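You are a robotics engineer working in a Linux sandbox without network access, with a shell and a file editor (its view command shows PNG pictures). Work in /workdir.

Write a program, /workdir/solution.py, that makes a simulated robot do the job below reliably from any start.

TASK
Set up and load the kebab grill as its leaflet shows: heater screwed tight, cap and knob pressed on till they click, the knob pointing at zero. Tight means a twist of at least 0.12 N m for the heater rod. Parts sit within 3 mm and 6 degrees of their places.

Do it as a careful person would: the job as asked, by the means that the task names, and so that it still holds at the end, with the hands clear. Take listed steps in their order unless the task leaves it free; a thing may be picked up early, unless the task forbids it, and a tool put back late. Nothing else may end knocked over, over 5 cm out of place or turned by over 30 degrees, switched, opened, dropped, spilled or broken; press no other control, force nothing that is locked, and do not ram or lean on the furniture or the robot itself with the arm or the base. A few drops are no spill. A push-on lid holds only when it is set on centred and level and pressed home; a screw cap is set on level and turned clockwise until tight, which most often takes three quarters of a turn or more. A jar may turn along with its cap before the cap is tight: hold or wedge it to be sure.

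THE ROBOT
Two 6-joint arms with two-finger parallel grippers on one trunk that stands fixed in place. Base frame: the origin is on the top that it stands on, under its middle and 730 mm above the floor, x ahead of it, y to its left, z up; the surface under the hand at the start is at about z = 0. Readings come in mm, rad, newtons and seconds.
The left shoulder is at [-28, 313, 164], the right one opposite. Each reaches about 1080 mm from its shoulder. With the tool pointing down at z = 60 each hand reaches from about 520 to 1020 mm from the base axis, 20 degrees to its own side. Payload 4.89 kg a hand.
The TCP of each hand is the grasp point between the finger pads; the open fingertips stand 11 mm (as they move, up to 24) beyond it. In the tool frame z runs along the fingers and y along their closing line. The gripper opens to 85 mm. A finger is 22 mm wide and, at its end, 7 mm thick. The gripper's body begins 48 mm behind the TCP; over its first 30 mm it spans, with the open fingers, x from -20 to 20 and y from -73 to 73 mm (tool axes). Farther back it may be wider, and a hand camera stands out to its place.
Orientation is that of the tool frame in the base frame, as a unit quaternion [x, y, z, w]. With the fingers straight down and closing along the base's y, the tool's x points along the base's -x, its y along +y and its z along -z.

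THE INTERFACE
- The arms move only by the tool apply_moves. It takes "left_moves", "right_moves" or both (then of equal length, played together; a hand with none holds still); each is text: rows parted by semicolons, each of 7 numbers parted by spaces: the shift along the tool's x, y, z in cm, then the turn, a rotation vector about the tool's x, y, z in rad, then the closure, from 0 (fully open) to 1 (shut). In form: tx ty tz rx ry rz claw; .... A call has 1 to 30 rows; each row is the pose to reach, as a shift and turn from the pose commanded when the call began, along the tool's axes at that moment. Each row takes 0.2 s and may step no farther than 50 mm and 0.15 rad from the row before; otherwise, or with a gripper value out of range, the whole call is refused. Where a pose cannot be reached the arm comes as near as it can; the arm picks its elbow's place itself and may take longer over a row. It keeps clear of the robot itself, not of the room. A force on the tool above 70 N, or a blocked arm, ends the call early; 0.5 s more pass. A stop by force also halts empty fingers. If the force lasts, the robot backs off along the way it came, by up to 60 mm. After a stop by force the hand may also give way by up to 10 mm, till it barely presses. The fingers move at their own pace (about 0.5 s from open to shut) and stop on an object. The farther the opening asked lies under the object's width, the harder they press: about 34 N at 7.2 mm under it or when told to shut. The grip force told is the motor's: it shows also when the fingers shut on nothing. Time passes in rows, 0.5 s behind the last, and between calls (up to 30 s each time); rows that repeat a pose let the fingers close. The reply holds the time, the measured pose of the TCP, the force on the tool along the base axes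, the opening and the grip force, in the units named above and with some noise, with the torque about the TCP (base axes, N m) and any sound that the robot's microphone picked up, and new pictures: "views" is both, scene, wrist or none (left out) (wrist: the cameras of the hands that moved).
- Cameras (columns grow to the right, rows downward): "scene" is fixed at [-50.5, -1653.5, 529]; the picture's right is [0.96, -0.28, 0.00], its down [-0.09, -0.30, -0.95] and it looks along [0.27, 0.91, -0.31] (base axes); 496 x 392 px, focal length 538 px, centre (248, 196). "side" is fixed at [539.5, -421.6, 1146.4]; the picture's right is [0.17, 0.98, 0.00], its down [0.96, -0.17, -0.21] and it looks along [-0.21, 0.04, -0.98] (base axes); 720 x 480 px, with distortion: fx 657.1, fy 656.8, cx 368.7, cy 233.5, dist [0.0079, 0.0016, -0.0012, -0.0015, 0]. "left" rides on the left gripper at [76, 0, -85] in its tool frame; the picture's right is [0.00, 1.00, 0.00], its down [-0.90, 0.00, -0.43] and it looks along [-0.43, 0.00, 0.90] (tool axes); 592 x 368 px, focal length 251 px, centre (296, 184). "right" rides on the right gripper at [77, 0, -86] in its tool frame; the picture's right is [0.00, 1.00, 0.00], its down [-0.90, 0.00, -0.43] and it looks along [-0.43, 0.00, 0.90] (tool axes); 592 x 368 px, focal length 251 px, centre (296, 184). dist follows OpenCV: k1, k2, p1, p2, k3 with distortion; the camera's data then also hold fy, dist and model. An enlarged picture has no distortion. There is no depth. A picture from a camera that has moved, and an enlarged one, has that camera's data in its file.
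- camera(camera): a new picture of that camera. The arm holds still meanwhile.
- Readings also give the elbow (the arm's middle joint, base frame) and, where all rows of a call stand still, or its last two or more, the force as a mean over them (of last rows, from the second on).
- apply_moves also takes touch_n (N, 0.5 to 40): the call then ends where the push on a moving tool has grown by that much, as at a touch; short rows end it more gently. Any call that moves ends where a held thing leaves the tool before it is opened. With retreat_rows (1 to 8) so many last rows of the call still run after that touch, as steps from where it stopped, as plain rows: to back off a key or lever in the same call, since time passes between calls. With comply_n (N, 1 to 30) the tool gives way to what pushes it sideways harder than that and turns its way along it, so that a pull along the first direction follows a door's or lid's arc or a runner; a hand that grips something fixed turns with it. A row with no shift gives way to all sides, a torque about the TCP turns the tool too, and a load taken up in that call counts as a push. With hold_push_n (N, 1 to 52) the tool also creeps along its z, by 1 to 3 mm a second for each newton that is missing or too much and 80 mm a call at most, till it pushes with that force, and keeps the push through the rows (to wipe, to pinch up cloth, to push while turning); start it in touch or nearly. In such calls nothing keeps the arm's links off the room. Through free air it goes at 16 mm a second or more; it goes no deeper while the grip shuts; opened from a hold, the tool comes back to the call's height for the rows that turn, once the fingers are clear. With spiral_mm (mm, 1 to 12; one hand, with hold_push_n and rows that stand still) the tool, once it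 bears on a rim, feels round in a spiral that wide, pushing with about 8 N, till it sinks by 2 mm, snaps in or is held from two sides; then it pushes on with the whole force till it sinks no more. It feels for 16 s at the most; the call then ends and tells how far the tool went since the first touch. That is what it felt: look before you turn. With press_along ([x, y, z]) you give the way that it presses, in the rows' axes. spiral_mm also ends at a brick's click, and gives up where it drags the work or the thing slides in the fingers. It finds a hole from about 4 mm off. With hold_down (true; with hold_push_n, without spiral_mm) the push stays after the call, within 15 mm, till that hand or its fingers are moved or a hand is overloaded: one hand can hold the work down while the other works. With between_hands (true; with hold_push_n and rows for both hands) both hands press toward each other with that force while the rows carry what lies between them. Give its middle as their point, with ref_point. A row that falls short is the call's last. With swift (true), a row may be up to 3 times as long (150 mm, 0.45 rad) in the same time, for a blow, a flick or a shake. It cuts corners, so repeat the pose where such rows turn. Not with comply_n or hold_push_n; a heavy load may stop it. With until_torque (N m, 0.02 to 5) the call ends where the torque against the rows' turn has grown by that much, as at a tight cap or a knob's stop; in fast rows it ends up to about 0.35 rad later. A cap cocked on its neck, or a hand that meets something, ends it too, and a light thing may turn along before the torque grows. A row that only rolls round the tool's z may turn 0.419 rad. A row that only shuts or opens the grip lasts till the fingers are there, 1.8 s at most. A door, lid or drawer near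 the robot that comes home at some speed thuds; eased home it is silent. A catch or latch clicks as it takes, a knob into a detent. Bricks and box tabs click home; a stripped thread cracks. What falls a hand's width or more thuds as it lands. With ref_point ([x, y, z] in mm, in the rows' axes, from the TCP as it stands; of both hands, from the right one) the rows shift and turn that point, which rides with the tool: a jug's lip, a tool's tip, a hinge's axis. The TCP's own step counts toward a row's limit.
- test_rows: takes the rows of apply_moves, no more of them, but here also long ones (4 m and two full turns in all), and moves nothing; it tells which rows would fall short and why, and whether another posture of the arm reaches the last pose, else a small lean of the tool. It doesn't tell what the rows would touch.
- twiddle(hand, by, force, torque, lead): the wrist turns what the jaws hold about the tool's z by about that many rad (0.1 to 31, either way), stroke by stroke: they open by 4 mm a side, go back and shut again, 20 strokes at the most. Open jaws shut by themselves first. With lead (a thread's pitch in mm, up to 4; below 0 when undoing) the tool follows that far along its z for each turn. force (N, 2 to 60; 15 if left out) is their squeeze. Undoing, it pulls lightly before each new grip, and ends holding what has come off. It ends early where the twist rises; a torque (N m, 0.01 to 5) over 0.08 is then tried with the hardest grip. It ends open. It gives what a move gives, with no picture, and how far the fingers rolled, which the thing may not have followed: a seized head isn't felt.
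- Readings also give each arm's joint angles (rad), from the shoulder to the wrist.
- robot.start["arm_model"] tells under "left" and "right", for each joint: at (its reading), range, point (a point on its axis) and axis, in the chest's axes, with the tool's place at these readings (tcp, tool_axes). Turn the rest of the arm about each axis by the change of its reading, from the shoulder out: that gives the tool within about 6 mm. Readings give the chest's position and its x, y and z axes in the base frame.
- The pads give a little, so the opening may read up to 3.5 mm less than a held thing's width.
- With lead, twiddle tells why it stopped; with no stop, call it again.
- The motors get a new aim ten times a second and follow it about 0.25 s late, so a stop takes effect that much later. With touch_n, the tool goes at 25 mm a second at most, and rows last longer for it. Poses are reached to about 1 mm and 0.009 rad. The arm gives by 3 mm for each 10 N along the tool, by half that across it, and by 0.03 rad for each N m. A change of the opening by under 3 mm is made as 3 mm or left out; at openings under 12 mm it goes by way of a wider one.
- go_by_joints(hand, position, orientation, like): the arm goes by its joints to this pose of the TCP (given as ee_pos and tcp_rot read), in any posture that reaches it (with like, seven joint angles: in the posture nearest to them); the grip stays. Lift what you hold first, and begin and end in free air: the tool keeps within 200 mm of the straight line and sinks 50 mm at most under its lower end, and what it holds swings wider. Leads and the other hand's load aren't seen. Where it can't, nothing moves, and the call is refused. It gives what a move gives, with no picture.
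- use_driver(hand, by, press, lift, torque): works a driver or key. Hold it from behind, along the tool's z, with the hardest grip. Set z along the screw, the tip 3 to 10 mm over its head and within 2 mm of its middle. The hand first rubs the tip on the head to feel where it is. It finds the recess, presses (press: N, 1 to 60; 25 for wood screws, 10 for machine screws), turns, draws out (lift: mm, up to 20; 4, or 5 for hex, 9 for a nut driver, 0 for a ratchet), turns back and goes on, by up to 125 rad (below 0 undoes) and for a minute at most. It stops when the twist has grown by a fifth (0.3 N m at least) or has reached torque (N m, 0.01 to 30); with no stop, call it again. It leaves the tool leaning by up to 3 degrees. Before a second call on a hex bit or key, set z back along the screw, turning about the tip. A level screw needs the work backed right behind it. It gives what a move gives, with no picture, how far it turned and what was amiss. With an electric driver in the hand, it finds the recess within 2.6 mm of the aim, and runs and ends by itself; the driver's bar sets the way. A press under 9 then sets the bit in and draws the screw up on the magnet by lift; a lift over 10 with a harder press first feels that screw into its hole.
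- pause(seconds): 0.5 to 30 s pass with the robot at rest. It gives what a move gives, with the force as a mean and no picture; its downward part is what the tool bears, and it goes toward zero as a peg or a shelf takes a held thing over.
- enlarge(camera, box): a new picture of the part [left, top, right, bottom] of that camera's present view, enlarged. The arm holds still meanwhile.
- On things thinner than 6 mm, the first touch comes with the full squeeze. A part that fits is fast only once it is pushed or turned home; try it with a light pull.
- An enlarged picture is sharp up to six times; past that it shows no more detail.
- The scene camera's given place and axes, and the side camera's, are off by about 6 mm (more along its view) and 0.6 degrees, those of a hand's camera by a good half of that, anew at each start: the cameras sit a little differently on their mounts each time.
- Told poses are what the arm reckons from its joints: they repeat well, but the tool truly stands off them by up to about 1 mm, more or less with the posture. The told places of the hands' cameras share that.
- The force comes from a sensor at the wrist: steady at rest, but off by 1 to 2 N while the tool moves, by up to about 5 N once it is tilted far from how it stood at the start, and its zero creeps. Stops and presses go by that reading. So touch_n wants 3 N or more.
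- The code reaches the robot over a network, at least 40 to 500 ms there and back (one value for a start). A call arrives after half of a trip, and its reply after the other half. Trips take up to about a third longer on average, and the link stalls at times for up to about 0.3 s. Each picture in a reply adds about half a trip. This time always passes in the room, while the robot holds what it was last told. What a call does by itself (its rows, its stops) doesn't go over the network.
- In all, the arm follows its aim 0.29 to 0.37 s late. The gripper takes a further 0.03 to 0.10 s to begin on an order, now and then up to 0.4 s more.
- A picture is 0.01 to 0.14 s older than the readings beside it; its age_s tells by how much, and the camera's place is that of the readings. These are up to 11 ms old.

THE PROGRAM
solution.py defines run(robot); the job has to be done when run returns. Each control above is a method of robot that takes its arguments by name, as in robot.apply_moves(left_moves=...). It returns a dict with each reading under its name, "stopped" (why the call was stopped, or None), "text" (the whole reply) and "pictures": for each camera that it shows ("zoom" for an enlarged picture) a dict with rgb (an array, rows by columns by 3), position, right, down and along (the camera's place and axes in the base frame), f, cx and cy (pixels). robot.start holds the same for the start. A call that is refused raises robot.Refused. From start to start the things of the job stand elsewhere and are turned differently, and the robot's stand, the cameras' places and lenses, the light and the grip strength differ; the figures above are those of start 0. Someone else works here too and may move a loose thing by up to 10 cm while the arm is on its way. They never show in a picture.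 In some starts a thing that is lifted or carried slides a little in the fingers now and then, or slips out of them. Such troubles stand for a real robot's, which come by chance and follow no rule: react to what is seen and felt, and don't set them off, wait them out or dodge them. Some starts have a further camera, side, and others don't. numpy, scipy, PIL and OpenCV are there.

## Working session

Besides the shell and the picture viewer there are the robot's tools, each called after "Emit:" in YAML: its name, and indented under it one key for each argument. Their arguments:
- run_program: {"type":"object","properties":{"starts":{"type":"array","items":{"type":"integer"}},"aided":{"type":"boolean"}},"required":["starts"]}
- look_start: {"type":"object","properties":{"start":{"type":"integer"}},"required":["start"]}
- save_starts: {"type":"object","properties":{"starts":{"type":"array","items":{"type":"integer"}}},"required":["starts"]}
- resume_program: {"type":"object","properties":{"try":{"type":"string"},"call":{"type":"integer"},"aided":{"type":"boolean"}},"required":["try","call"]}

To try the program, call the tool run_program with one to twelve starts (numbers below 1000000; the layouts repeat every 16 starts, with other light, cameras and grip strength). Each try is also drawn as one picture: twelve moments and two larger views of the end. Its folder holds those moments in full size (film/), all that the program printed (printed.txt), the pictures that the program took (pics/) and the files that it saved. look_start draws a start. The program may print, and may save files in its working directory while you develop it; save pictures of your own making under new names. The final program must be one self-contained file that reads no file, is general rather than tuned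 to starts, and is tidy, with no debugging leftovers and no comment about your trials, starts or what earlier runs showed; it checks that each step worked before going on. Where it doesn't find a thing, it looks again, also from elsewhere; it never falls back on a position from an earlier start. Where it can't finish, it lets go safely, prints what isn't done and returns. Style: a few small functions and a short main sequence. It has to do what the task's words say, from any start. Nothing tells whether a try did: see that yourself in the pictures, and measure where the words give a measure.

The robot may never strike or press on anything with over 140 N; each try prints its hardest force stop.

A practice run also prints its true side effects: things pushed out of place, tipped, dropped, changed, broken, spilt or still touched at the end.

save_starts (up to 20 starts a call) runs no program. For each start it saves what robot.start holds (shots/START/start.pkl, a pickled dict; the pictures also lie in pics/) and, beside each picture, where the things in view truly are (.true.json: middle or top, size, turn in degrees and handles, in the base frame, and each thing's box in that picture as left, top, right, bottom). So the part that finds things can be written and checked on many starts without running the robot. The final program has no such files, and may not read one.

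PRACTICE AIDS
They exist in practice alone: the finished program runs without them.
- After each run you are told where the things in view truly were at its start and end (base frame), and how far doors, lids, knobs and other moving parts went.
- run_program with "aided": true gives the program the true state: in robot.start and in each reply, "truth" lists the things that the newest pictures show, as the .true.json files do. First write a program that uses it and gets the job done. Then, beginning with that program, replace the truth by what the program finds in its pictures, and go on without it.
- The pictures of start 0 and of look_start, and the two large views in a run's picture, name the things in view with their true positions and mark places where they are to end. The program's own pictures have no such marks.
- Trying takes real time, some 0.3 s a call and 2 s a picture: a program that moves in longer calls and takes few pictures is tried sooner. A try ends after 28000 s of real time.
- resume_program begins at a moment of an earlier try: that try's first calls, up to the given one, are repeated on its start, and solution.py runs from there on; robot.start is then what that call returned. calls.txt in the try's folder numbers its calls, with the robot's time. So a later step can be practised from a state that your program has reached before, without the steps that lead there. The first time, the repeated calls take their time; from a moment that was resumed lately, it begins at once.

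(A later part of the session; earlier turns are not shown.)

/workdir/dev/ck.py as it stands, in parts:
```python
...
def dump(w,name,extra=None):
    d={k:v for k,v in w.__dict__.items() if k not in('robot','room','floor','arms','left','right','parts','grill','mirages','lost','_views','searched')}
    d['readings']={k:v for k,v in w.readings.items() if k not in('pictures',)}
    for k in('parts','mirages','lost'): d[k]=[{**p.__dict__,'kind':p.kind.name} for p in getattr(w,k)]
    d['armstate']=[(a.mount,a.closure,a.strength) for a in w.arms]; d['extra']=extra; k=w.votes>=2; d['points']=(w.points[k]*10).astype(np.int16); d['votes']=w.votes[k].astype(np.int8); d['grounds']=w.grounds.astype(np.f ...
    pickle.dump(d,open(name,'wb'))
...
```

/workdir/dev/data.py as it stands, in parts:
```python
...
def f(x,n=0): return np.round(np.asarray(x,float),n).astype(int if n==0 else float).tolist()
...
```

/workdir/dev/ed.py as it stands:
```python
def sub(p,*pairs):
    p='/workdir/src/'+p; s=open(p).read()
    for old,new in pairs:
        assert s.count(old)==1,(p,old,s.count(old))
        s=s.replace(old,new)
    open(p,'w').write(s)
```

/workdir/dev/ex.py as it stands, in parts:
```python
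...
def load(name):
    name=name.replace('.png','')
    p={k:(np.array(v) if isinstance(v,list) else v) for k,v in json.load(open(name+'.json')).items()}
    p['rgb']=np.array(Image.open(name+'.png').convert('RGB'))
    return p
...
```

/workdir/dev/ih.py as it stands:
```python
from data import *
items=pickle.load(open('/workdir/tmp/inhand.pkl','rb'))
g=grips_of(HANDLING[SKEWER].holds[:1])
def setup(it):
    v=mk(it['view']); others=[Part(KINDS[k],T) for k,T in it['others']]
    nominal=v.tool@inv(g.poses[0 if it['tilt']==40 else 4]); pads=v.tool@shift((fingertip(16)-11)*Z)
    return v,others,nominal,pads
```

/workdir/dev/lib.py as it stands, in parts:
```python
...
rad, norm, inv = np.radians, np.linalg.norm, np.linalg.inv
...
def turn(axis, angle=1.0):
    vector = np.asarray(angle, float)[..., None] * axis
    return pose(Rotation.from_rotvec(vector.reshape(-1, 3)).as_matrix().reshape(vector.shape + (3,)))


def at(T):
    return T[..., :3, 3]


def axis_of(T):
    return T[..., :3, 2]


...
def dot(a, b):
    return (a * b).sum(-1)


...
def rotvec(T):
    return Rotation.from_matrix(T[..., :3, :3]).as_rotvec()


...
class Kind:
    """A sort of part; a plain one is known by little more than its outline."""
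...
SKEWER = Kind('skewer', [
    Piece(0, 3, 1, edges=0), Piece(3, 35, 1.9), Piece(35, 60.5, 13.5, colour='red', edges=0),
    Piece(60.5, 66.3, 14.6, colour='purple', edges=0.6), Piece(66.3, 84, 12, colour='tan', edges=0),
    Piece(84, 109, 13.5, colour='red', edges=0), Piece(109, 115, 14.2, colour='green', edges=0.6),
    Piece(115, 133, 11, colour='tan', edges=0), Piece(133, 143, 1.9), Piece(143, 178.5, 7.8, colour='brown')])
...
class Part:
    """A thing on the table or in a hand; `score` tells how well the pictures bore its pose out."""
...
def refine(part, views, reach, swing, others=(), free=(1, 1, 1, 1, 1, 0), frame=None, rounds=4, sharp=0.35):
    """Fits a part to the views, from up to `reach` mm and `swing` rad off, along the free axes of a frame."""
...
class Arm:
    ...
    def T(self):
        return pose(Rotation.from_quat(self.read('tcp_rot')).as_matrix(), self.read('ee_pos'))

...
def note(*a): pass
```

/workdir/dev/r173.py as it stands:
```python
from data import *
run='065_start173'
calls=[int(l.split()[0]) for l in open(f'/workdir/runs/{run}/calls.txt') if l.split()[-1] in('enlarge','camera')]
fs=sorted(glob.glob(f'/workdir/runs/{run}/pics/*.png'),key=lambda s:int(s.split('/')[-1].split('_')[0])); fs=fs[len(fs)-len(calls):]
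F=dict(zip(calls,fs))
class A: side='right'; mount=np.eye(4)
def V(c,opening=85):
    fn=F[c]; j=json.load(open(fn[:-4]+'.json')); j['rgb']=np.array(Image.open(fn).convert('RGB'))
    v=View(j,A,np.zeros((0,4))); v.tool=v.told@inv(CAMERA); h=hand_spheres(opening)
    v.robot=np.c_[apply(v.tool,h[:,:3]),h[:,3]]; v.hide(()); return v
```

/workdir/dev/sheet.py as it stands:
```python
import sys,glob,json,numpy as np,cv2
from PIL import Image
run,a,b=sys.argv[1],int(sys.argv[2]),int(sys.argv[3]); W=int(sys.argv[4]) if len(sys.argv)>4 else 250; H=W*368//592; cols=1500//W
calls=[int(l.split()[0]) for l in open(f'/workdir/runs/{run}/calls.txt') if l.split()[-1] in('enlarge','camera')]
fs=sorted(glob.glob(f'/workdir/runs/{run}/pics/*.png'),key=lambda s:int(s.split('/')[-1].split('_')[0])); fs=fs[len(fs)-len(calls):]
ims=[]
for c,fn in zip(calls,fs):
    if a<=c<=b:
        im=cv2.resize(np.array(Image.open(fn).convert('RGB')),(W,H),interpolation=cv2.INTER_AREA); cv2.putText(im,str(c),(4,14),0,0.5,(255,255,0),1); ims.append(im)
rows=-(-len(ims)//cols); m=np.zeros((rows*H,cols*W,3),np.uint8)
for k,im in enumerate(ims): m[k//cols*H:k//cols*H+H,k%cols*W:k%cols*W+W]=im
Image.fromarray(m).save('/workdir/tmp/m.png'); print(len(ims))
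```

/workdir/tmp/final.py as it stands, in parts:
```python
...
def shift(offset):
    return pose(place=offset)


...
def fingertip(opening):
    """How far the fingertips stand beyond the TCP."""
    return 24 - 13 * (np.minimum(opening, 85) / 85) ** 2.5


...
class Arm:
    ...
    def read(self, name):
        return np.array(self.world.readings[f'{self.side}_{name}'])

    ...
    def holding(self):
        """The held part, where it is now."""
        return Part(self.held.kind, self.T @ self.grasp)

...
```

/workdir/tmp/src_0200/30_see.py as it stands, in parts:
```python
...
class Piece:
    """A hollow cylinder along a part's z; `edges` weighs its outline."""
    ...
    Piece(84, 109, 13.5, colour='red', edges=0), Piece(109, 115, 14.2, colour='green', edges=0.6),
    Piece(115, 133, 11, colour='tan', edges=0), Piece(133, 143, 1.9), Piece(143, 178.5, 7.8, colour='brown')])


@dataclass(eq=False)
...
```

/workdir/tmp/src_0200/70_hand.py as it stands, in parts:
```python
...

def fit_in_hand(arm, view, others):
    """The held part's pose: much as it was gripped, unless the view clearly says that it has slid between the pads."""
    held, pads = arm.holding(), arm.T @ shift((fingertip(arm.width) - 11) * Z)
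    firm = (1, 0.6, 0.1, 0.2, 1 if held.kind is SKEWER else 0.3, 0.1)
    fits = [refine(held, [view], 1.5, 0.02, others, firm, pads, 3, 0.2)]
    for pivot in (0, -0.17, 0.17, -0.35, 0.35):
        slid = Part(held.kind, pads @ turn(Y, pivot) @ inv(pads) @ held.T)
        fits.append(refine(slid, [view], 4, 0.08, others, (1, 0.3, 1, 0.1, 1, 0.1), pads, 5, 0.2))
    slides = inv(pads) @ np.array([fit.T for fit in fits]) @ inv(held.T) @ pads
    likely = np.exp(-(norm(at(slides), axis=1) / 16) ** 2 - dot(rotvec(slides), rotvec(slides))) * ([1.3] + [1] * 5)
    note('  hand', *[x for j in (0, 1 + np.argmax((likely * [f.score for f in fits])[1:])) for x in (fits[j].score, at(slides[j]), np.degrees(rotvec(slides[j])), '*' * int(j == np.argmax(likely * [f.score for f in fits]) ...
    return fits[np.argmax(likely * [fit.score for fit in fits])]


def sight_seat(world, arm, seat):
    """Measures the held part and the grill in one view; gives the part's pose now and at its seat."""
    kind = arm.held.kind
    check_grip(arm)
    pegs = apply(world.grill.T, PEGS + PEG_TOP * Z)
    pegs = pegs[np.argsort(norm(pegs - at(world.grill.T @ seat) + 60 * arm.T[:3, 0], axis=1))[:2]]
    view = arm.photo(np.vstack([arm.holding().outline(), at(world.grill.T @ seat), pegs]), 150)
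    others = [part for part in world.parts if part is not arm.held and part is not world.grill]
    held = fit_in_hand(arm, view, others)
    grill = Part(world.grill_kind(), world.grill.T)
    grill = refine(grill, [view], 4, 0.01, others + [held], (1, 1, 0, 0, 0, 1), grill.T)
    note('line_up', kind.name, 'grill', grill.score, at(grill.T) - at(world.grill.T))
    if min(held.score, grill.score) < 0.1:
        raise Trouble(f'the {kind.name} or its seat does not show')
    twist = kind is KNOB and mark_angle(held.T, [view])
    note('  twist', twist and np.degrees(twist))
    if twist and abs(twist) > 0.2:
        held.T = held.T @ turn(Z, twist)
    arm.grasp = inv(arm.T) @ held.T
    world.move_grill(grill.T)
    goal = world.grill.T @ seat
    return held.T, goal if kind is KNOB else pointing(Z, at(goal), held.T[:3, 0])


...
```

View /workdir/tmp/m.png

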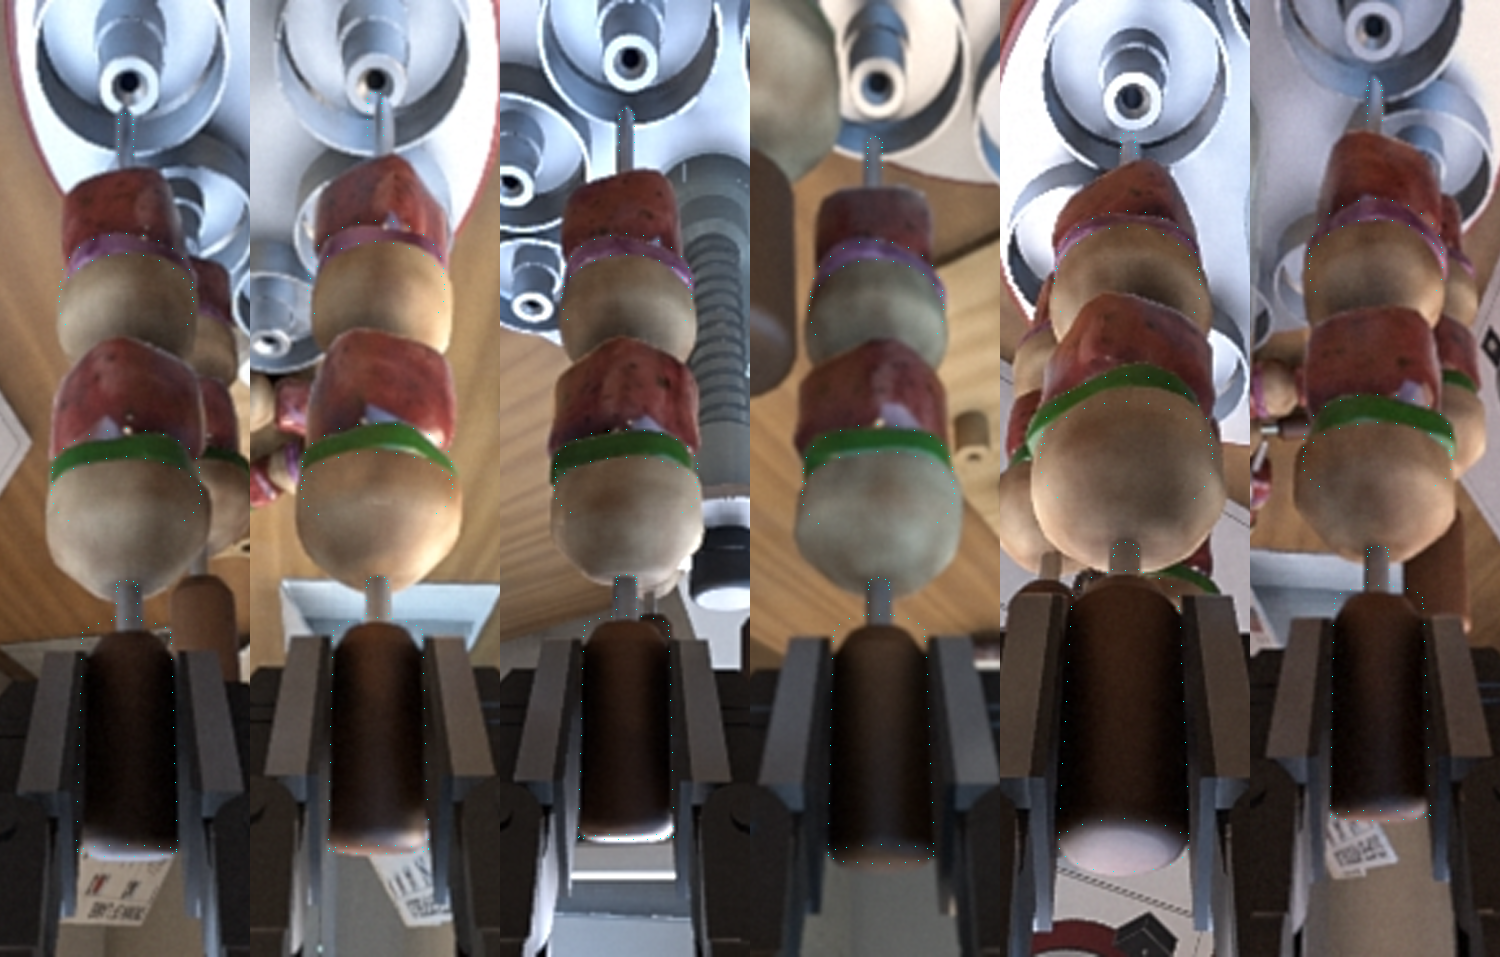

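```bash
cd /workdir/dev; cat > _a.py <<'EOF'
from ih import *
import lib
from multiprocessing import Pool
VAR={'base':(1,1,1,0),'rod3':(3,1,1,0),'rod3ring':(3,1.7,1,0),'rod5':(5,1,1,0),'rod3meat':(3,1,1,0.4)}
def setvar(name):
    rod,rings,handle,meat=VAR[name]; p=SKEWER.pieces
    p[1].edges=rod; p[3].edges=p[6].edges=0.6*rings; p[9].edges=handle; p[2].edges=meat
def job(a):
    name,it=a; setvar(name)
    v,others,nominal,pads=setup(it); held=Part(SKEWER,nominal)
    fits=[refine(held,[v],1.5,0.02,others,(1,0.6,0.1,0.2,1,0.1),pads,3,0.2)]
    for pv in (0,-0.12,0.12,-0.24,0.24,-0.36,-0.48):
        fits.append(refine(Part(SKEWER,pads@turn(Y,pv)@inv(pads)@nominal),[v],4,0.08,others,(1,0.3,1,0.1,1,0.1),pads,5,0.2))
    res=[]
    for r in fits:
        s=inv(pads)@r.T@inv(nominal)@pads; e=at(inv(v.tool)@r.T)-it['tip']; ax=(inv(v.tool)@r.T)[:3,2]
        res.append((r.score,at(s),rotvec(s),norm(e-ax*(e@ax))))
    return res
R={}
with Pool(2) as p:
    for name in VAR: R[name]=p.map(job,[(name,it) for it in items])
pickle.dump(R,open('/workdir/tmp/inhand_res.pkl','wb'))
EOF
time OMP_NUM_THREADS=1 python3 _a.py; cat > _b.py <<'EOF'
from ih import *
R=pickle.load(open('/workdir/tmp/inhand_res.pkl','rb'))
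for name,RR in R.items():
    for sd,rw,bonus in ((16,1,1.3),(16,1,1.15),(16,0,1.3),(16,0,1.15),(25,0,1.15),(12,0,1.1),(25,0,1.0)):
        errs=[];
        for it,res in zip(items,RR):
            w=[r[0]*np.exp(-(norm(r[1])/sd)**2-rw*r[2]@r[2])*(bonus if k==0 else 1) for k,r in enumerate(res)]
            errs.append(res[np.argmax(w)][3])
        errs=np.array(errs); print(name,sd,rw,bonus,'med %.1f p90 %.1f >4:%d >6:%d'%(np.median(errs),np.percentile(errs,90),(errs>4).sum(),(errs>6).sum()),[(items[k]['run'][-3:],items[k]['n'],round(items[k]['pivot']),round(errs[k])) for k in np.flatnonzero(errs>6)][:8])
EOF
python3 _b.py
```

```text
base 16 1 1.3 med 1.6 p90 7.0 >4:23 >6:17 [('102', 929, -3, 9), ('102', 934, -3, 7), ('114', 667, -6, 8), ('117', 556, -4, 8), ('117', 866, -3, 7), ('124', 684, -4, 7), ('124', 830, -4, 9), ('138', 1128, -4, 10)]
base 16 1 1.15 med 1.6 p90 6.2 >4:19 >6:14 [('102', 934, -3, 7), ('114', 667, -6, 8), ('117', 556, -4, 8), ('117', 866, -3, 7), ('124', 684, -4, 7), ('124', 830, -4, 9), ('154', 645, -4, 10), ('163', 872, -20, 9)]
base 16 0 1.3 med 1.6 p90 7.0 >4:23 >6:17 [('102', 929, -3, 9), ('102', 934, -3, 7), ('114', 667, -6, 8), ('117', 556, -4, 8), ('117', 866, -3, 7), ('124', 684, -4, 7), ('124', 830, -4, 9), ('138', 1128, -4, 10)]
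base 16 0 1.15 med 1.6 p90 6.2 >4:19 >6:14 [('102', 934, -3, 7), ('114', 667, -6, 8), ('117', 556, -4, 8), ('117', 866, -3, 7), ('124', 684, -4, 7), ('124', 830, -4, 9), ('154', 645, -4, 10), ('163', 872, -20, 9)]
base 25 0 1.15 med 1.6 p90 4.9 >4:17 >6:9 [('102', 929, -3, 8), ('117', 556, -4, 8), ('124', 684, -4, 7), ('124', 830, -4, 9), ('154', 645, -4, 10), ('163', 872, -20, 9), ('163', 1065, -4, 6), ('165', 787, -5, 7)]
base 12 0 1.1 med 1.5 p90 4.2 >4:15 >6:10 [('114', 667, -6, 8), ('117', 556, -4, 8), ('117', 723, -10, 9), ('124', 684, -4, 7), ('124', 830, -4, 9), ('163', 872, -20, 9), ('163', 877, -20, 16), ('163', 887, -20, 11)]
base 25 0 1.0 med 1.5 p90 4.0 >4:14 >6:5 [('102', 929, -3, 8), ('124', 684, -4, 6), ('124', 830, -4, 7), ('163', 872, -20, 9), ('173', 874, -23, 11)]
rod3 16 1 1.3 med 1.6 p90 7.4 >4:26 >6:19 [('102', 929, -3, 9), ('102', 934, -3, 7), ('114', 667, -6, 7), ('117', 556, -4, 7), ('117', 866, -3, 7), ('124', 684, -4, 7), ('124', 830, -4, 9), ('135', 784, -4, 11)]
rod3 16 1 1.15 med 1.6 p90 6.7 >4:24 >6:14 [('102', 929, -3, 9), ('102', 934, -3, 7), ('114', 667, -6, 7), ('117', 556, -4, 7), ('117', 866, -3, 7), ('124', 684, -4, 7), ('124', 830, -4, 9), ('135', 792, -4, 10)]
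rod3 16 0 1.3 med 1.6 p90 7.4 >4:25 >6:19 [('102', 929, -3, 9), ('102', 934, -3, 7), ('114', 667, -6, 7), ('117', 556, -4, 7), ('117', 866, -3, 7), ('124', 684, -4, 7), ('124', 830, -4, 9), ('135', 784, -4, 11)]
rod3 16 0 1.15 med 1.6 p90 6.7 >4:23 >6:14 [('102', 929, -3, 9), ('102', 934, -3, 7), ('114', 667, -6, 7), ('117', 556, -4, 7), ('117', 866, -3, 7), ('124', 684, -4, 7), ('124', 830, -4, 9), ('135', 792, -4, 10)]
rod3 25 0 1.15 med 1.6 p90 5.6 >4:24 >6:13 [('102', 929, -3, 8), ('102', 934, -3, 7), ('114', 667, -6, 7), ('117', 556, -4, 7), ('117', 866, -3, 7), ('124', 684, -4, 7), ('124', 830, -4, 9), ('135', 792, -4, 10)]
rod3 12 0 1.1 med 1.6 p90 5.6 >4:23 >6:13 [('102', 929, -3, 9), ('102', 934, -3, 7), ('114', 667, -6, 7), ('117', 556, -4, 7), ('117', 866, -3, 7), ('124', 684, -4, 7), ('124', 830, -4, 9), ('163', 872, -20, 9)]
rod3 25 0 1.0 med 1.7 p90 5.6 >4:25 >6:12 [('102', 929, -3, 8), ('124', 684, -4, 6), ('124', 830, -4, 7), ('154', 801, -1, 9), ('149', 722, 0, 9), ('159', 714, -3, 9), ('200', 804, 0, 6), ('163', 872, -20, 9)]
rod3ring 16 1 1.3 med 1.6 p90 7.4 >4:22 >6:19 [('102', 929, -3, 9), ('102', 934, -3, 7), ('114', 667, -6, 7), ('117', 556, -4, 7), ('117', 866, -3, 7), ('124', 684, -4, 7), ('124', 830, -4, 9), ('152', 956, -6, 7)]
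rod3ring 16 1 1.15 med 1.5 p90 6.5 >4:19 >6:15 [('102', 929, -3, 9), ('102', 934, -3, 7), ('114', 667, -6, 7), ('117', 556, -4, 7), ('117', 866, -3, 7), ('124', 684, -4, 7), ('124', 830, -4, 9), ('152', 956, -6, 7)]
rod3ring 16 0 1.3 med 1.6 p90 7.4 >4:22 >6:19 [('102', 929, -3, 9), ('102', 934, -3, 7), ('114', 667, -6, 7), ('117', 556, -4, 7), ('117', 866, -3, 7), ('124', 684, -4, 7), ('124', 830, -4, 9), ('152', 956, -6, 7)]
rod3ring 16 0 1.15 med 1.5 p90 6.5 >4:19 >6:15 [('102', 929, -3, 9), ('102', 934, -3, 7), ('114', 667, -6, 7), ('117', 556, -4, 7), ('117', 866, -3, 7), ('124', 684, -4, 7), ('124', 830, -4, 9), ('152', 956, -6, 7)]
rod3ring 25 0 1.15 med 1.6 p90 5.4 >4:17 >6:12 [('102', 929, -3, 9), ('102', 934, -3, 7), ('114', 667, -6, 7), ('117', 556, -4, 7), ('117', 866, -3, 7), ('124', 684, -4, 7), ('124', 830, -4, 9), ('152', 956, -6, 7)]
rod3ring 12 0 1.1 med 1.6 p90 4.6 >4:18 >6:12 [('102', 934, -3, 7), ('114', 667, -6, 7), ('117', 556, -4, 7), ('117', 866, -3, 7), ('124', 684, -4, 7), ('163', 872, -20, 9), ('163', 877, -20, 16), ('163', 887, -20, 11)]
rod3ring 25 0 1.0 med 1.6 p90 4.4 >4:15 >6:6 [('102', 929, -3, 8), ('124', 684, -4, 6), ('152', 956, -6, 7), ('163', 872, -20, 9), ('173', 874, -23, 11), ('173', 879, -23, 17)]
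rod5 16 1 1.3 med 1.9 p90 7.4 >4:33 >6:19 [('102', 929, -3, 9), ('102', 934, -3, 7), ('114', 667, -6, 7), ('117', 556, -4, 7), ('117', 684, -9, 10), ('117', 866, -3, 7), ('124', 684, -4, 7), ('124', 830, -4, 9)]
rod5 16 1 1.15 med 1.8 p90 7.4 >4:31 >6:17 [('102', 929, -3, 9), ('102', 934, -3, 7), ('114', 667, -6, 7), ('117', 556, -4, 7), ('117', 684, -9, 10), ('117', 866, -3, 7), ('124', 684, -4, 7), ('124', 830, -4, 9)]
rod5 16 0 1.3 med 1.9 p90 7.4 >4:32 >6:18 [('102', 929, -3, 9), ('102', 934, -3, 7), ('114', 667, -6, 7), ('117', 556, -4, 7), ('117', 684, -9, 10), ('117', 866, -3, 7), ('124', 684, -4, 7), ('124', 830, -4, 9)]
rod5 16 0 1.15 med 1.8 p90 7.2 >4:30 >6:16 [('102', 929, -3, 9), ('102', 934, -3, 7), ('114', 667, -6, 7), ('117', 556, -4, 7), ('117', 684, -9, 10), ('117', 866, -3, 7), ('124', 684, -4, 7), ('124', 830, -4, 9)]
rod5 25 0 1.15 med 1.7 p90 7.4 >4:29 >6:17 [('102', 929, -3, 9), ('102', 934, -3, 7), ('114', 667, -6, 7), ('117', 556, -4, 7), ('117', 684, -9, 10), ('117', 866, -3, 7), ('124', 684, -4, 7), ('124', 830, -4, 9)]
rod5 12 0 1.1 med 1.7 p90 7.2 >4:28 >6:16 [('102', 929, -3, 9), ('102', 934, -3, 7), ('114', 667, -6, 7), ('117', 556, -4, 7), ('117', 684, -9, 10), ('117', 866, -3, 7), ('124', 684, -4, 7), ('124', 830, -4, 9)]
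rod5 25 0 1.0 med 1.7 p90 6.2 >4:28 >6:14 [('102', 929, -3, 8), ('117', 684, -9, 10), ('124', 684, -4, 6), ('124', 830, -4, 7), ('152', 956, -6, 6), ('154', 801, -1, 9), ('149', 722, 0, 9), ('159', 714, -3, 9)]
rod3meat 16 1 1.3 med 1.7 p90 7.4 >4:23 >6:18 [('102', 929, -3, 9), ('102', 934, -3, 7), ('114', 667, -6, 7), ('117', 556, -4, 7), ('117', 866, -3, 7), ('124', 684, -4, 7), ('124', 830, -4, 9), ('135', 784, -4, 11)]
rod3meat 16 1 1.15 med 1.6 p90 6.1 >4:20 >6:14 [('102', 934, -3, 7), ('114', 667, -6, 7), ('117', 556, -4, 7), ('117', 866, -3, 7), ('124', 684, -4, 7), ('124', 830, -4, 9), ('135', 792, -4, 10), ('163', 872, -20, 9)]
rod3meat 16 0 1.3 med 1.7 p90 6.9 >4:20 >6:15 [('102', 929, -3, 9), ('102', 934, -3, 7), ('114', 667, -6, 7), ('117', 556, -4, 7), ('117', 866, -3, 7), ('124', 684, -4, 7), ('124', 830, -4, 9), ('135', 784, -4, 11)]
rod3meat 16 0 1.15 med 1.6 p90 4.7 >4:17 >6:11 [('102', 934, -3, 7), ('114', 667, -6, 7), ('117', 556, -4, 7), ('117', 866, -3, 7), ('124', 684, -4, 7), ('124', 830, -4, 9), ('135', 792, -4, 10), ('163', 872, -20, 9)]
rod3meat 25 0 1.15 med 1.6 p90 4.5 >4:16 >6:10 [('102', 934, -3, 7), ('114', 667, -6, 7), ('117', 556, -4, 7), ('117', 866, -3, 7), ('124', 684, -4, 7), ('124', 830, -4, 9), ('135', 792, -4, 10), ('163', 872, -20, 9)]
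rod3meat 12 0 1.1 med 1.7 p90 4.8 >4:18 >6:11 [('102', 934, -3, 7), ('114', 667, -6, 7), ('117', 556, -4, 7), ('117', 866, -3, 7), ('124', 684, -4, 7), ('163', 872, -20, 9), ('163', 877, -20, 16), ('163', 887, -20, 11)]
rod3meat 25 0 1.0 med 1.7 p90 4.2 >4:17 >6:3 [('124', 684, -4, 6), ('163', 872, -20, 9), ('173', 874, -23, 11)]
real	3m47.798s
user	7m6.966s
sys	0m1.028s
```

```bash
cd /workdir/dev; cat > _a.py <<'EOF'
from ih import *
from multiprocessing import Pool
VAR={'base':(1,1,1,0),'meat':(1,1,1,0.4),'rod2meat':(2,1,1,0.5)}
def setvar(name):
    rod,rings,handle,meat=VAR[name]; p=SKEWER.pieces
    p[1].edges=rod; p[3].edges=p[6].edges=0.6*rings; p[9].edges=handle; p[2].edges=meat
def job(a):
    name,it=a; setvar(name)
    v,others,nominal,pads=setup(it); fits=[]
    P=lambda pv:Part(SKEWER,pads@turn(Y,pv)@inv(pads)@nominal)
    for pv in (0,-0.06,0.06,-0.12,0.12,-0.18,-0.24): fits.append(refine(P(pv),[v],1.5,0.02,others,(1,0.6,0.1,0.2,1,0.1),pads,3,0.2))
    for pv in (0,-0.17,0.17,-0.35,-0.5): fits.append(refine(P(pv),[v],4,0.08,others,(1,0.3,1,0.1,1,0.1),pads,5,0.2))
    res=[]
    for r in fits:
        s=inv(pads)@r.T@inv(nominal)@pads; e=at(inv(v.tool)@r.T)-it['tip']; ax=(inv(v.tool)@r.T)[:3,2]
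        res.append((r.score,at(s),rotvec(s),norm(e-ax*(e@ax))))
    return res
R={}
with Pool(2) as p:
    for name in VAR: R[name]=p.map(job,[(name,it) for it in items])
pickle.dump(R,open('/workdir/tmp/inhand_res.pkl','wb'))
EOF
time OMP_NUM_THREADS=1 python3 _a.py; cat > _b.py <<'EOF'
from ih import *
R=pickle.load(open('/workdir/tmp/inhand_res.pkl','rb'))
for name,RR in R.items():
    for sd,rw,bonus,b0 in ((16,1,1.3,1),(16,1,1.15,1),(16,1,1.15,1.05),(16,1,1.0,1),(25,0,1.15,1),(25,0,1.0,1)):
        errs=[];piv=[]
        for it,res in zip(items,RR):
            w=[r[0]*np.exp(-(norm(r[1])/sd)**2-rw*r[2]@r[2])*(bonus if k<7 else 1)*(b0 if k==0 else 1) for k,r in enumerate(res)]
            errs.append(res[np.argmax(w)][3]); piv.append(round(np.degrees(res[np.argmax(w)][2][1])))
        errs=np.array(errs); print(name,sd,rw,bonus,b0,'med %.1f p90 %.1f >4:%d >5.5:%d'%(np.median(errs),np.percentile(errs,90),(errs>4).sum(),(errs>5.5).sum()),[f"{items[k]['run'][-3:]}/{items[k]['n']}:{round(items[k]['pivot'])}>{piv[k]} e{round(errs[k])}" for k in np.flatnonzero(errs>5.5)][:9])
EOF
python3 _b.py
```

```text
base 16 1 1.3 1 med 1.6 p90 4.2 >4:14 >5.5:10 ['124/684:-4>-1 e7', '149/566:0>3 e8', '163/872:-20>-13 e18', '163/877:-20>-13 e16', '163/882:-20>-14 e15', '163/887:-20>-15 e12', '163/891:-20>-15 e13', '173/874:-23>-13 e23', '173/879:-23>-15 e18']
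base 16 1 1.15 1 med 1.5 p90 3.9 >4:13 >5.5:9 ['124/684:-4>-1 e7', '149/566:0>3 e8', '163/872:-20>-16 e9', '163/877:-20>-13 e16', '163/882:-20>-14 e15', '163/887:-20>-15 e12', '163/891:-20>-15 e13', '173/874:-23>-13 e23', '173/879:-23>-15 e18']
base 16 1 1.15 1.05 med 1.6 p90 4.3 >4:15 >5.5:11 ['102/934:-3>-1 e7', '117/866:-3>-1 e7', '124/684:-4>-1 e7', '124/830:-4>0 e9', '163/872:-20>-16 e9', '163/877:-20>-13 e16', '163/882:-20>-14 e15', '163/887:-20>-15 e12', '163/891:-20>-15 e13']
base 16 1 1.0 1 med 1.4 p90 3.2 >4:8 >5.5:6 ['163/872:-20>-16 e9', '163/877:-20>-14 e16', '163/882:-20>-19 e6', '163/887:-20>-15 e11', '163/891:-20>-15 e13', '173/874:-23>-17 e11']
base 25 0 1.15 1 med 1.6 p90 4.2 >4:14 >5.5:9 ['124/684:-4>-1 e7', '149/566:0>3 e8', '150/632:-1>4 e6', '163/872:-20>-16 e9', '163/877:-20>-13 e16', '163/882:-20>-19 e6', '163/887:-20>-15 e12', '173/874:-23>-16 e11', '173/879:-23>-15 e18']
base 25 0 1.0 1 med 1.5 p90 4.0 >4:14 >5.5:7 ['102/929:-3>1 e8', '102/934:-3>1 e6', '124/684:-4>0 e6', '150/632:-1>4 e6', '163/872:-20>-16 e9', '163/882:-20>-19 e6', '173/874:-23>-16 e11']
meat 16 1 1.3 1 med 1.5 p90 3.8 >4:11 >5.5:8 ['149/566:0>3 e8', '163/872:-20>-16 e9', '163/877:-20>-13 e16', '163/882:-20>-14 e15', '163/887:-20>-15 e11', '163/891:-20>-15 e12', '173/874:-23>-13 e23', '173/879:-23>-15 e18']
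meat 16 1 1.15 1 med 1.5 p90 3.7 >4:10 >5.5:6 ['149/566:0>3 e8', '163/872:-20>-16 e9', '163/877:-20>-13 e16', '163/882:-20>-14 e15', '163/887:-20>-15 e11', '163/891:-20>-15 e12']
meat 16 1 1.15 1.05 med 1.5 p90 3.3 >4:7 >5.5:5 ['163/872:-20>-16 e9', '163/877:-20>-13 e16', '163/882:-20>-14 e15', '163/887:-20>-15 e11', '163/891:-20>-15 e12']
meat 16 1 1.0 1 med 1.5 p90 3.6 >4:8 >5.5:4 ['151/813:0>-1 e6', '163/872:-20>-16 e9', '163/887:-20>-15 e11', '163/891:-20>-15 e13']
meat 25 0 1.15 1 med 1.6 p90 3.7 >4:11 >5.5:2 ['149/566:0>3 e8', '163/872:-20>-16 e9']
meat 25 0 1.0 1 med 1.4 p90 3.2 >4:6 >5.5:2 ['151/813:0>-1 e6', '163/872:-20>-17 e9']
rod2meat 16 1 1.3 1 med 1.7 p90 4.4 >4:17 >5.5:8 ['149/566:0>3 e8', '163/872:-20>-16 e9', '163/877:-20>-13 e16', '163/882:-20>-14 e15', '163/887:-20>-15 e11', '163/891:-20>-15 e12', '173/874:-23>-13 e23', '173/879:-23>-15 e18']
rod2meat 16 1 1.15 1 med 1.7 p90 4.2 >4:15 >5.5:5 ['149/566:0>3 e8', '163/872:-20>-16 e9', '163/887:-20>-15 e11', '163/891:-20>-15 e12', '173/874:-23>-17 e11']
rod2meat 16 1 1.15 1.05 med 1.5 p90 4.0 >4:13 >5.5:8 ['114/667:-6>-2 e7', '124/684:-4>-1 e7', '149/566:0>3 e8', '163/872:-20>-16 e9', '163/887:-20>-15 e11', '163/891:-20>-15 e12', '163/1065:-4>-3 e6', '173/874:-23>-17 e11']
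rod2meat 16 1 1.0 1 med 1.6 p90 3.9 >4:13 >5.5:5 ['155/724:0>-3 e6', '163/872:-20>-16 e9', '163/887:-20>-15 e11', '163/891:-20>-15 e13', '173/874:-23>-17 e11']
rod2meat 25 0 1.15 1 med 1.7 p90 4.0 >4:13 >5.5:3 ['149/566:0>3 e8', '163/872:-20>-16 e9', '173/874:-23>-17 e11']
rod2meat 25 0 1.0 1 med 1.6 p90 3.7 >4:12 >5.5:4 ['151/813:0>-2 e6', '155/724:0>-3 e6', '163/872:-20>-17 e9', '173/874:-23>-17 e11']
real	2m54.065s
user	5m32.808s
sys	0m0.770s
```

```bash
cd /workdir/dev; cat > _a.py <<'EOF'
from ih import *
from multiprocessing import Pool
chains=[]
for it in items:
    if it['k']==0: chains.append([])
    chains[-1].append(it)
def kind(meat,meat2=0): return Kind('skewer',[replace(p,edges=meat) if p.low==35 else replace(p,edges=meat2) if p.low==84 else p for p in SKEWER.pieces])
VAR={'old':(kind(0),(0,),16,1,1.3,1),'v1':(kind(.4),(0,-.06,.06,-.12,.12),25,0,1.05,1),'v2':(kind(.4),(0,-.06,.06,-.12,.12),20,0,1.1,1.0),'v3':(kind(.4,.25),(0,-.06,.06,-.12,.12),25,0,1.05,1)}
def job(a):
    name,chain=a; K,piv,sd,rw,bonus,b0=VAR[name]; grasp=None; out=[]
    for it in chain:
        v,others,nominal,pads=setup(it); T=nominal if grasp is None else v.tool@grasp
        P=lambda pv:Part(K,pads@turn(Y,pv)@inv(pads)@T)
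        fits=[refine(P(pv),[v],1.5,0.02,others,(1,0.6,0.1,0.2,1,0.1),pads,3,0.2) for pv in piv]
        fits+=[refine(P(pv),[v],4,0.08,others,(1,0.3,1,0.1,1,0.1),pads,5,0.2) for pv in (0,-0.17,0.17,-0.35,0.35)]
        s=inv(pads)@np.array([r.T for r in fits])@inv(T)@pads
        w=np.array([r.score for r in fits])*np.exp(-(norm(at(s),axis=1)/sd)**2-rw*dot(rotvec(s),rotvec(s)))*([bonus]*len(piv)+[1]*5)
        r=fits[np.argmax(w)]; grasp=inv(v.tool)@r.T
        e=at(grasp)-it['tip']; ax=grasp[:3,2]; d=at(r.T)-at(T); a=axis_of(r.T)
        out.append((norm(e-ax*(e@ax)),norm(d-a*(d@a)),r.score,it['run'][-3:],it['n'],it['k']))
    return out
with Pool(2) as p:
    for name in VAR:
        R=sum(p.map(job,[(name,c) for c in chains]),[]); e=np.array([r[0] for r in R]); d=np.array([r[1] for r in R]); k=np.array([r[5] for r in R])
        print(name,'med %.1f p90 %.1f >4:%d; steps>3 at k>0: %d of %d; min score %.2f'%(np.median(e),np.percentile(e,90),(e>4).sum(),((d>3)&(k>0)).sum(),(k>0).sum(),min(r[2] for r in R)),[f'{r[3]}/{r[4]}/{r[5]} e{r[0]:.0f} d{r[1]:.0f}' for r in R if r[0]>5],flush=True)
EOF
time OMP_NUM_THREADS=1 python3 _a.py
```

```text
old med 1.4 p90 3.4 >4:9; steps>3 at k>0: 7 of 56; min score 0.15 ['135/784/0 e6 d6', '154/801/1 e5 d3', '163/872/0 e9 d44', '163/882/2 e5 d1', '165/787/0 e7 d9', '173/874/0 e11 d48', '173/879/1 e16 d5', '173/882/2 e16 d1']
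v1 med 1.3 p90 2.8 >4:5; steps>3 at k>0: 3 of 56; min score 0.15 ['151/813/0 e6 d8', '163/872/0 e9 d44']
v2 med 1.4 p90 3.2 >4:7; steps>3 at k>0: 8 of 56; min score 0.15 ['163/872/0 e9 d44', '163/882/2 e5 d5']
v3 med 1.3 p90 3.0 >4:5; steps>3 at k>0: 3 of 56; min score 0.15 ['151/813/0 e5 d8', '163/872/0 e9 d44']
real	3m34.209s
user	6m21.245s
sys	0m0.807s
```

```bash
cd /workdir/dev; cat > _e.py <<'EOF'
from ed import sub
sub('30_see.py',("""Piece(143, 178.5, 7.8, colour='brown')])
""","""Piece(143, 178.5, 7.8, colour='brown')])
HELD_SKEWER = Kind('skewer in a hand', [replace(p, edges=0.4) if p.low == 35 else p for p in SKEWER.pieces])
"""))
s=open('/workdir/src/70_hand.py').read()
a,b=s.index('def fit_in_hand'),s.index('def sight_seat')
new='''def fit_in_hand(arm, view, others):
    """The held part's pose: much as it was gripped, unless the view says that it has slid between the pads.

    A skewer swings easily, so with one of them more swings are tried, and the view is believed sooner."""
    held, pads = arm.holding(), arm.T @ shift((fingertip(arm.width) - 11) * Z)
    swings = held.kind is SKEWER

    def fit(pivot, reach, swing, free, rounds):
        guess = Part(HELD_SKEWER if swings else held.kind, pads @ turn(Y, pivot) @ inv(pads) @ held.T)
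        return refine(guess, [view], reach, swing, others, free, pads, rounds, 0.2)

    firm = [fit(pivot, 1.5, 0.02, (1, 0.6, 0.1, 0.2, 1 if swings else 0.3, 0.1), 3)
            for pivot in ((0, -0.06, 0.06, -0.12, 0.12) if swings else (0,))]
    fits = firm + [fit(pivot, 4, 0.08, (1, 0.3, 1, 0.1, 1, 0.1), 5) for pivot in (0, -0.17, 0.17, -0.35, 0.35)]
    slides = inv(pads) @ np.array([fit.T for fit in fits]) @ inv(held.T) @ pads
    distance, angle, trust = (25, np.inf, 1.05) if swings else (16, 1, 1.3)
    likely = np.exp(-(norm(at(slides), axis=1) / distance) ** 2 - (norm(rotvec(slides), axis=1) / angle) ** 2)
    likely[:len(firm)] *= trust
    note('  hand', *[x for j in [np.argmax(likely * [f.score for f in fits])] for x in (j, fits[j].score, at(slides[j]), np.degrees(rotvec(slides[j])))])
    return fits[np.argmax(likely * [fit.score for fit in fits])]


'''
open('/workdir/src/70_hand.py','w').write(s[:a]+new+s[b:])
EOF
python3 _e.py; cat ed.py; cat final.py | head -50; cat > _b.py <<'EOF'
from r173 import *
for c in F:
    if 895<c<960: j=json.load(open(F[c][:-4]+'.json')); print(c,F[c].split('/')[-1],j['position'],j['along'],j['f'])
EOF
python3 _b.py; python3 sheet.py 065_start173 900 945 370
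```

```text
def sub(p,*pairs):
    p='/workdir/src/'+p; s=open(p).read()
    for old,new in pairs:
        assert s.count(old)==1,(p,old,s.count(old))
        s=s.replace(old,new)
    open(p,'w').write(s)
"""Builds the final solution.py: the sources without the note lines."""
import glob,ast,re,sys
text=''.join(open(f).read() for f in sorted(glob.glob('/workdir/src/[0-8]*.py')))
lines=[l for l in text.split('\n') if not l.lstrip().startswith('note(')]
text='\n'.join(lines)
text=re.sub(r'except Trouble as (\w+):\n( +)(?!.*\b\1\b)',lambda m:m[0],text)
tree=ast.parse(text)
# unused "as name" in handlers
for h in sorted((n for n in ast.walk(tree) if isinstance(n,ast.ExceptHandler) and n.name),key=lambda n:-n.lineno):
    if not any(isinstance(x,ast.Name) and x.id==h.name for b in h.body for x in ast.walk(b)):
        lines[h.lineno-1]=lines[h.lineno-1].replace(' as '+h.name,'')
text='\n'.join(lines); tree=ast.parse(text)
words=re.findall(r'\w+',text)
for n in ast.walk(tree):
    names=[]
    if isinstance(n,(ast.FunctionDef,ast.ClassDef)): names=[n.name]
    if isinstance(n,(ast.Import,ast.ImportFrom)): names=[a.asname or a.name for a in n.names]
    if isinstance(n,ast.Name) and isinstance(n.ctx,ast.Store): names=[n.id]
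    if isinstance(n,ast.Attribute) and isinstance(n.ctx,ast.Store): names=[n.attr]
    for x in names:
        if words.count(x)<2 and not x.startswith('__') and x not in('run','_'): print('unused',x)
for fn in (n for n in ast.walk(tree) if isinstance(n,ast.FunctionDef)):
    st={x.id for x in ast.walk(fn) if isinstance(x,ast.Name) and isinstance(x.ctx,ast.Store)}|{a.arg for a in fn.args.args}
    ld={x.id for x in ast.walk(fn) if isinstance(x,ast.Name) and isinstance(x.ctx,ast.Load)}
    if st-ld-{'_','self'}: print('unused in',fn.name,st-ld-{'_','self'})
for i,l in enumerate(text.split('\n')):
    if len(l)>120: print('long',i+1)
assert 'note(' not in text
open(sys.argv[1] if len(sys.argv)>1 else '/workdir/tmp/final.py','w').write(text); print(len(text.split('\n')),'lines')
897 953_zoom.png [204.5, -502.7, 347.0] [0.5481, 0.4738, -0.6893] 489.5
900 956_zoom.png [273.4, -394.2, 411.8] [0.305, -0.1856, -0.9341] 427.7
903 959_zoom.png [411.6, -295.9, 635.9] [-0.3006, -0.377, -0.8761] 398.8
906 962_zoom.png [463.2, -326.4, 631.9] [-0.3005, -0.377, -0.8761] 398.8
909 965_zoom.png [324.4, -529.9, 394.3] [0.1911, 0.309, -0.9317] 444.8
912 968_zoom.png [324.7, -473.9, 412.9] [0.1865, 0.3032, -0.9345] 444.8
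915 971_zoom.png [391.8, -393.9, 430.6] [0.0958, -0.1702, -0.9807] 427.7
918 974_zoom.png [310.0, -450.2, 379.7] [0.1663, -0.0933, -0.9817] 370.0
921 977_zoom.png [338.7, -399.5, 380.5] [0.1663, -0.0932, -0.9817] 370.0
924 980_zoom.png [385.8, -419.6, 380.3] [0.1645, -0.0997, -0.9813] 370.0
927 983_zoom.png [415.0, -368.3, 381.0] [0.1646, -0.0931, -0.982] 371.1
930 986_zoom.png [244.3, -418.8, 379.4] [0.1685, 0.0946, -0.9811] 368.6
933 989_zoom.png [214.9, -367.7, 380.2] [0.1683, 0.0948, -0.9811] 370.0
936 992_zoom.png [429.8, -613.9, 379.7] [-0.0055, 0.1883, -0.9821] 370.0
939 995_zoom.png [369.6, -613.1, 379.8] [0.003, 0.1878, -0.9822] 370.0
942 998_zoom.png [256.6, -628.7, 380.2] [0.0931, 0.1712, -0.9808] 370.0
945 1001_zoom.png [204.2, -598.2, 380.3] [0.0947, 0.1614, -0.9824] 371.1
948 1005_zoom.png [349.8, -592.8, 380.9] [0.0021, 0.1872, -0.9823] 371.1
951 1008_zoom.png [289.4, -593.4, 380.1] [0.0021, 0.1874, -0.9823] 370.0
957 1014_zoom.png [211.2, 287.4, 433.2] [-0.1423, -0.0935, -0.9854] 442.6
16
```

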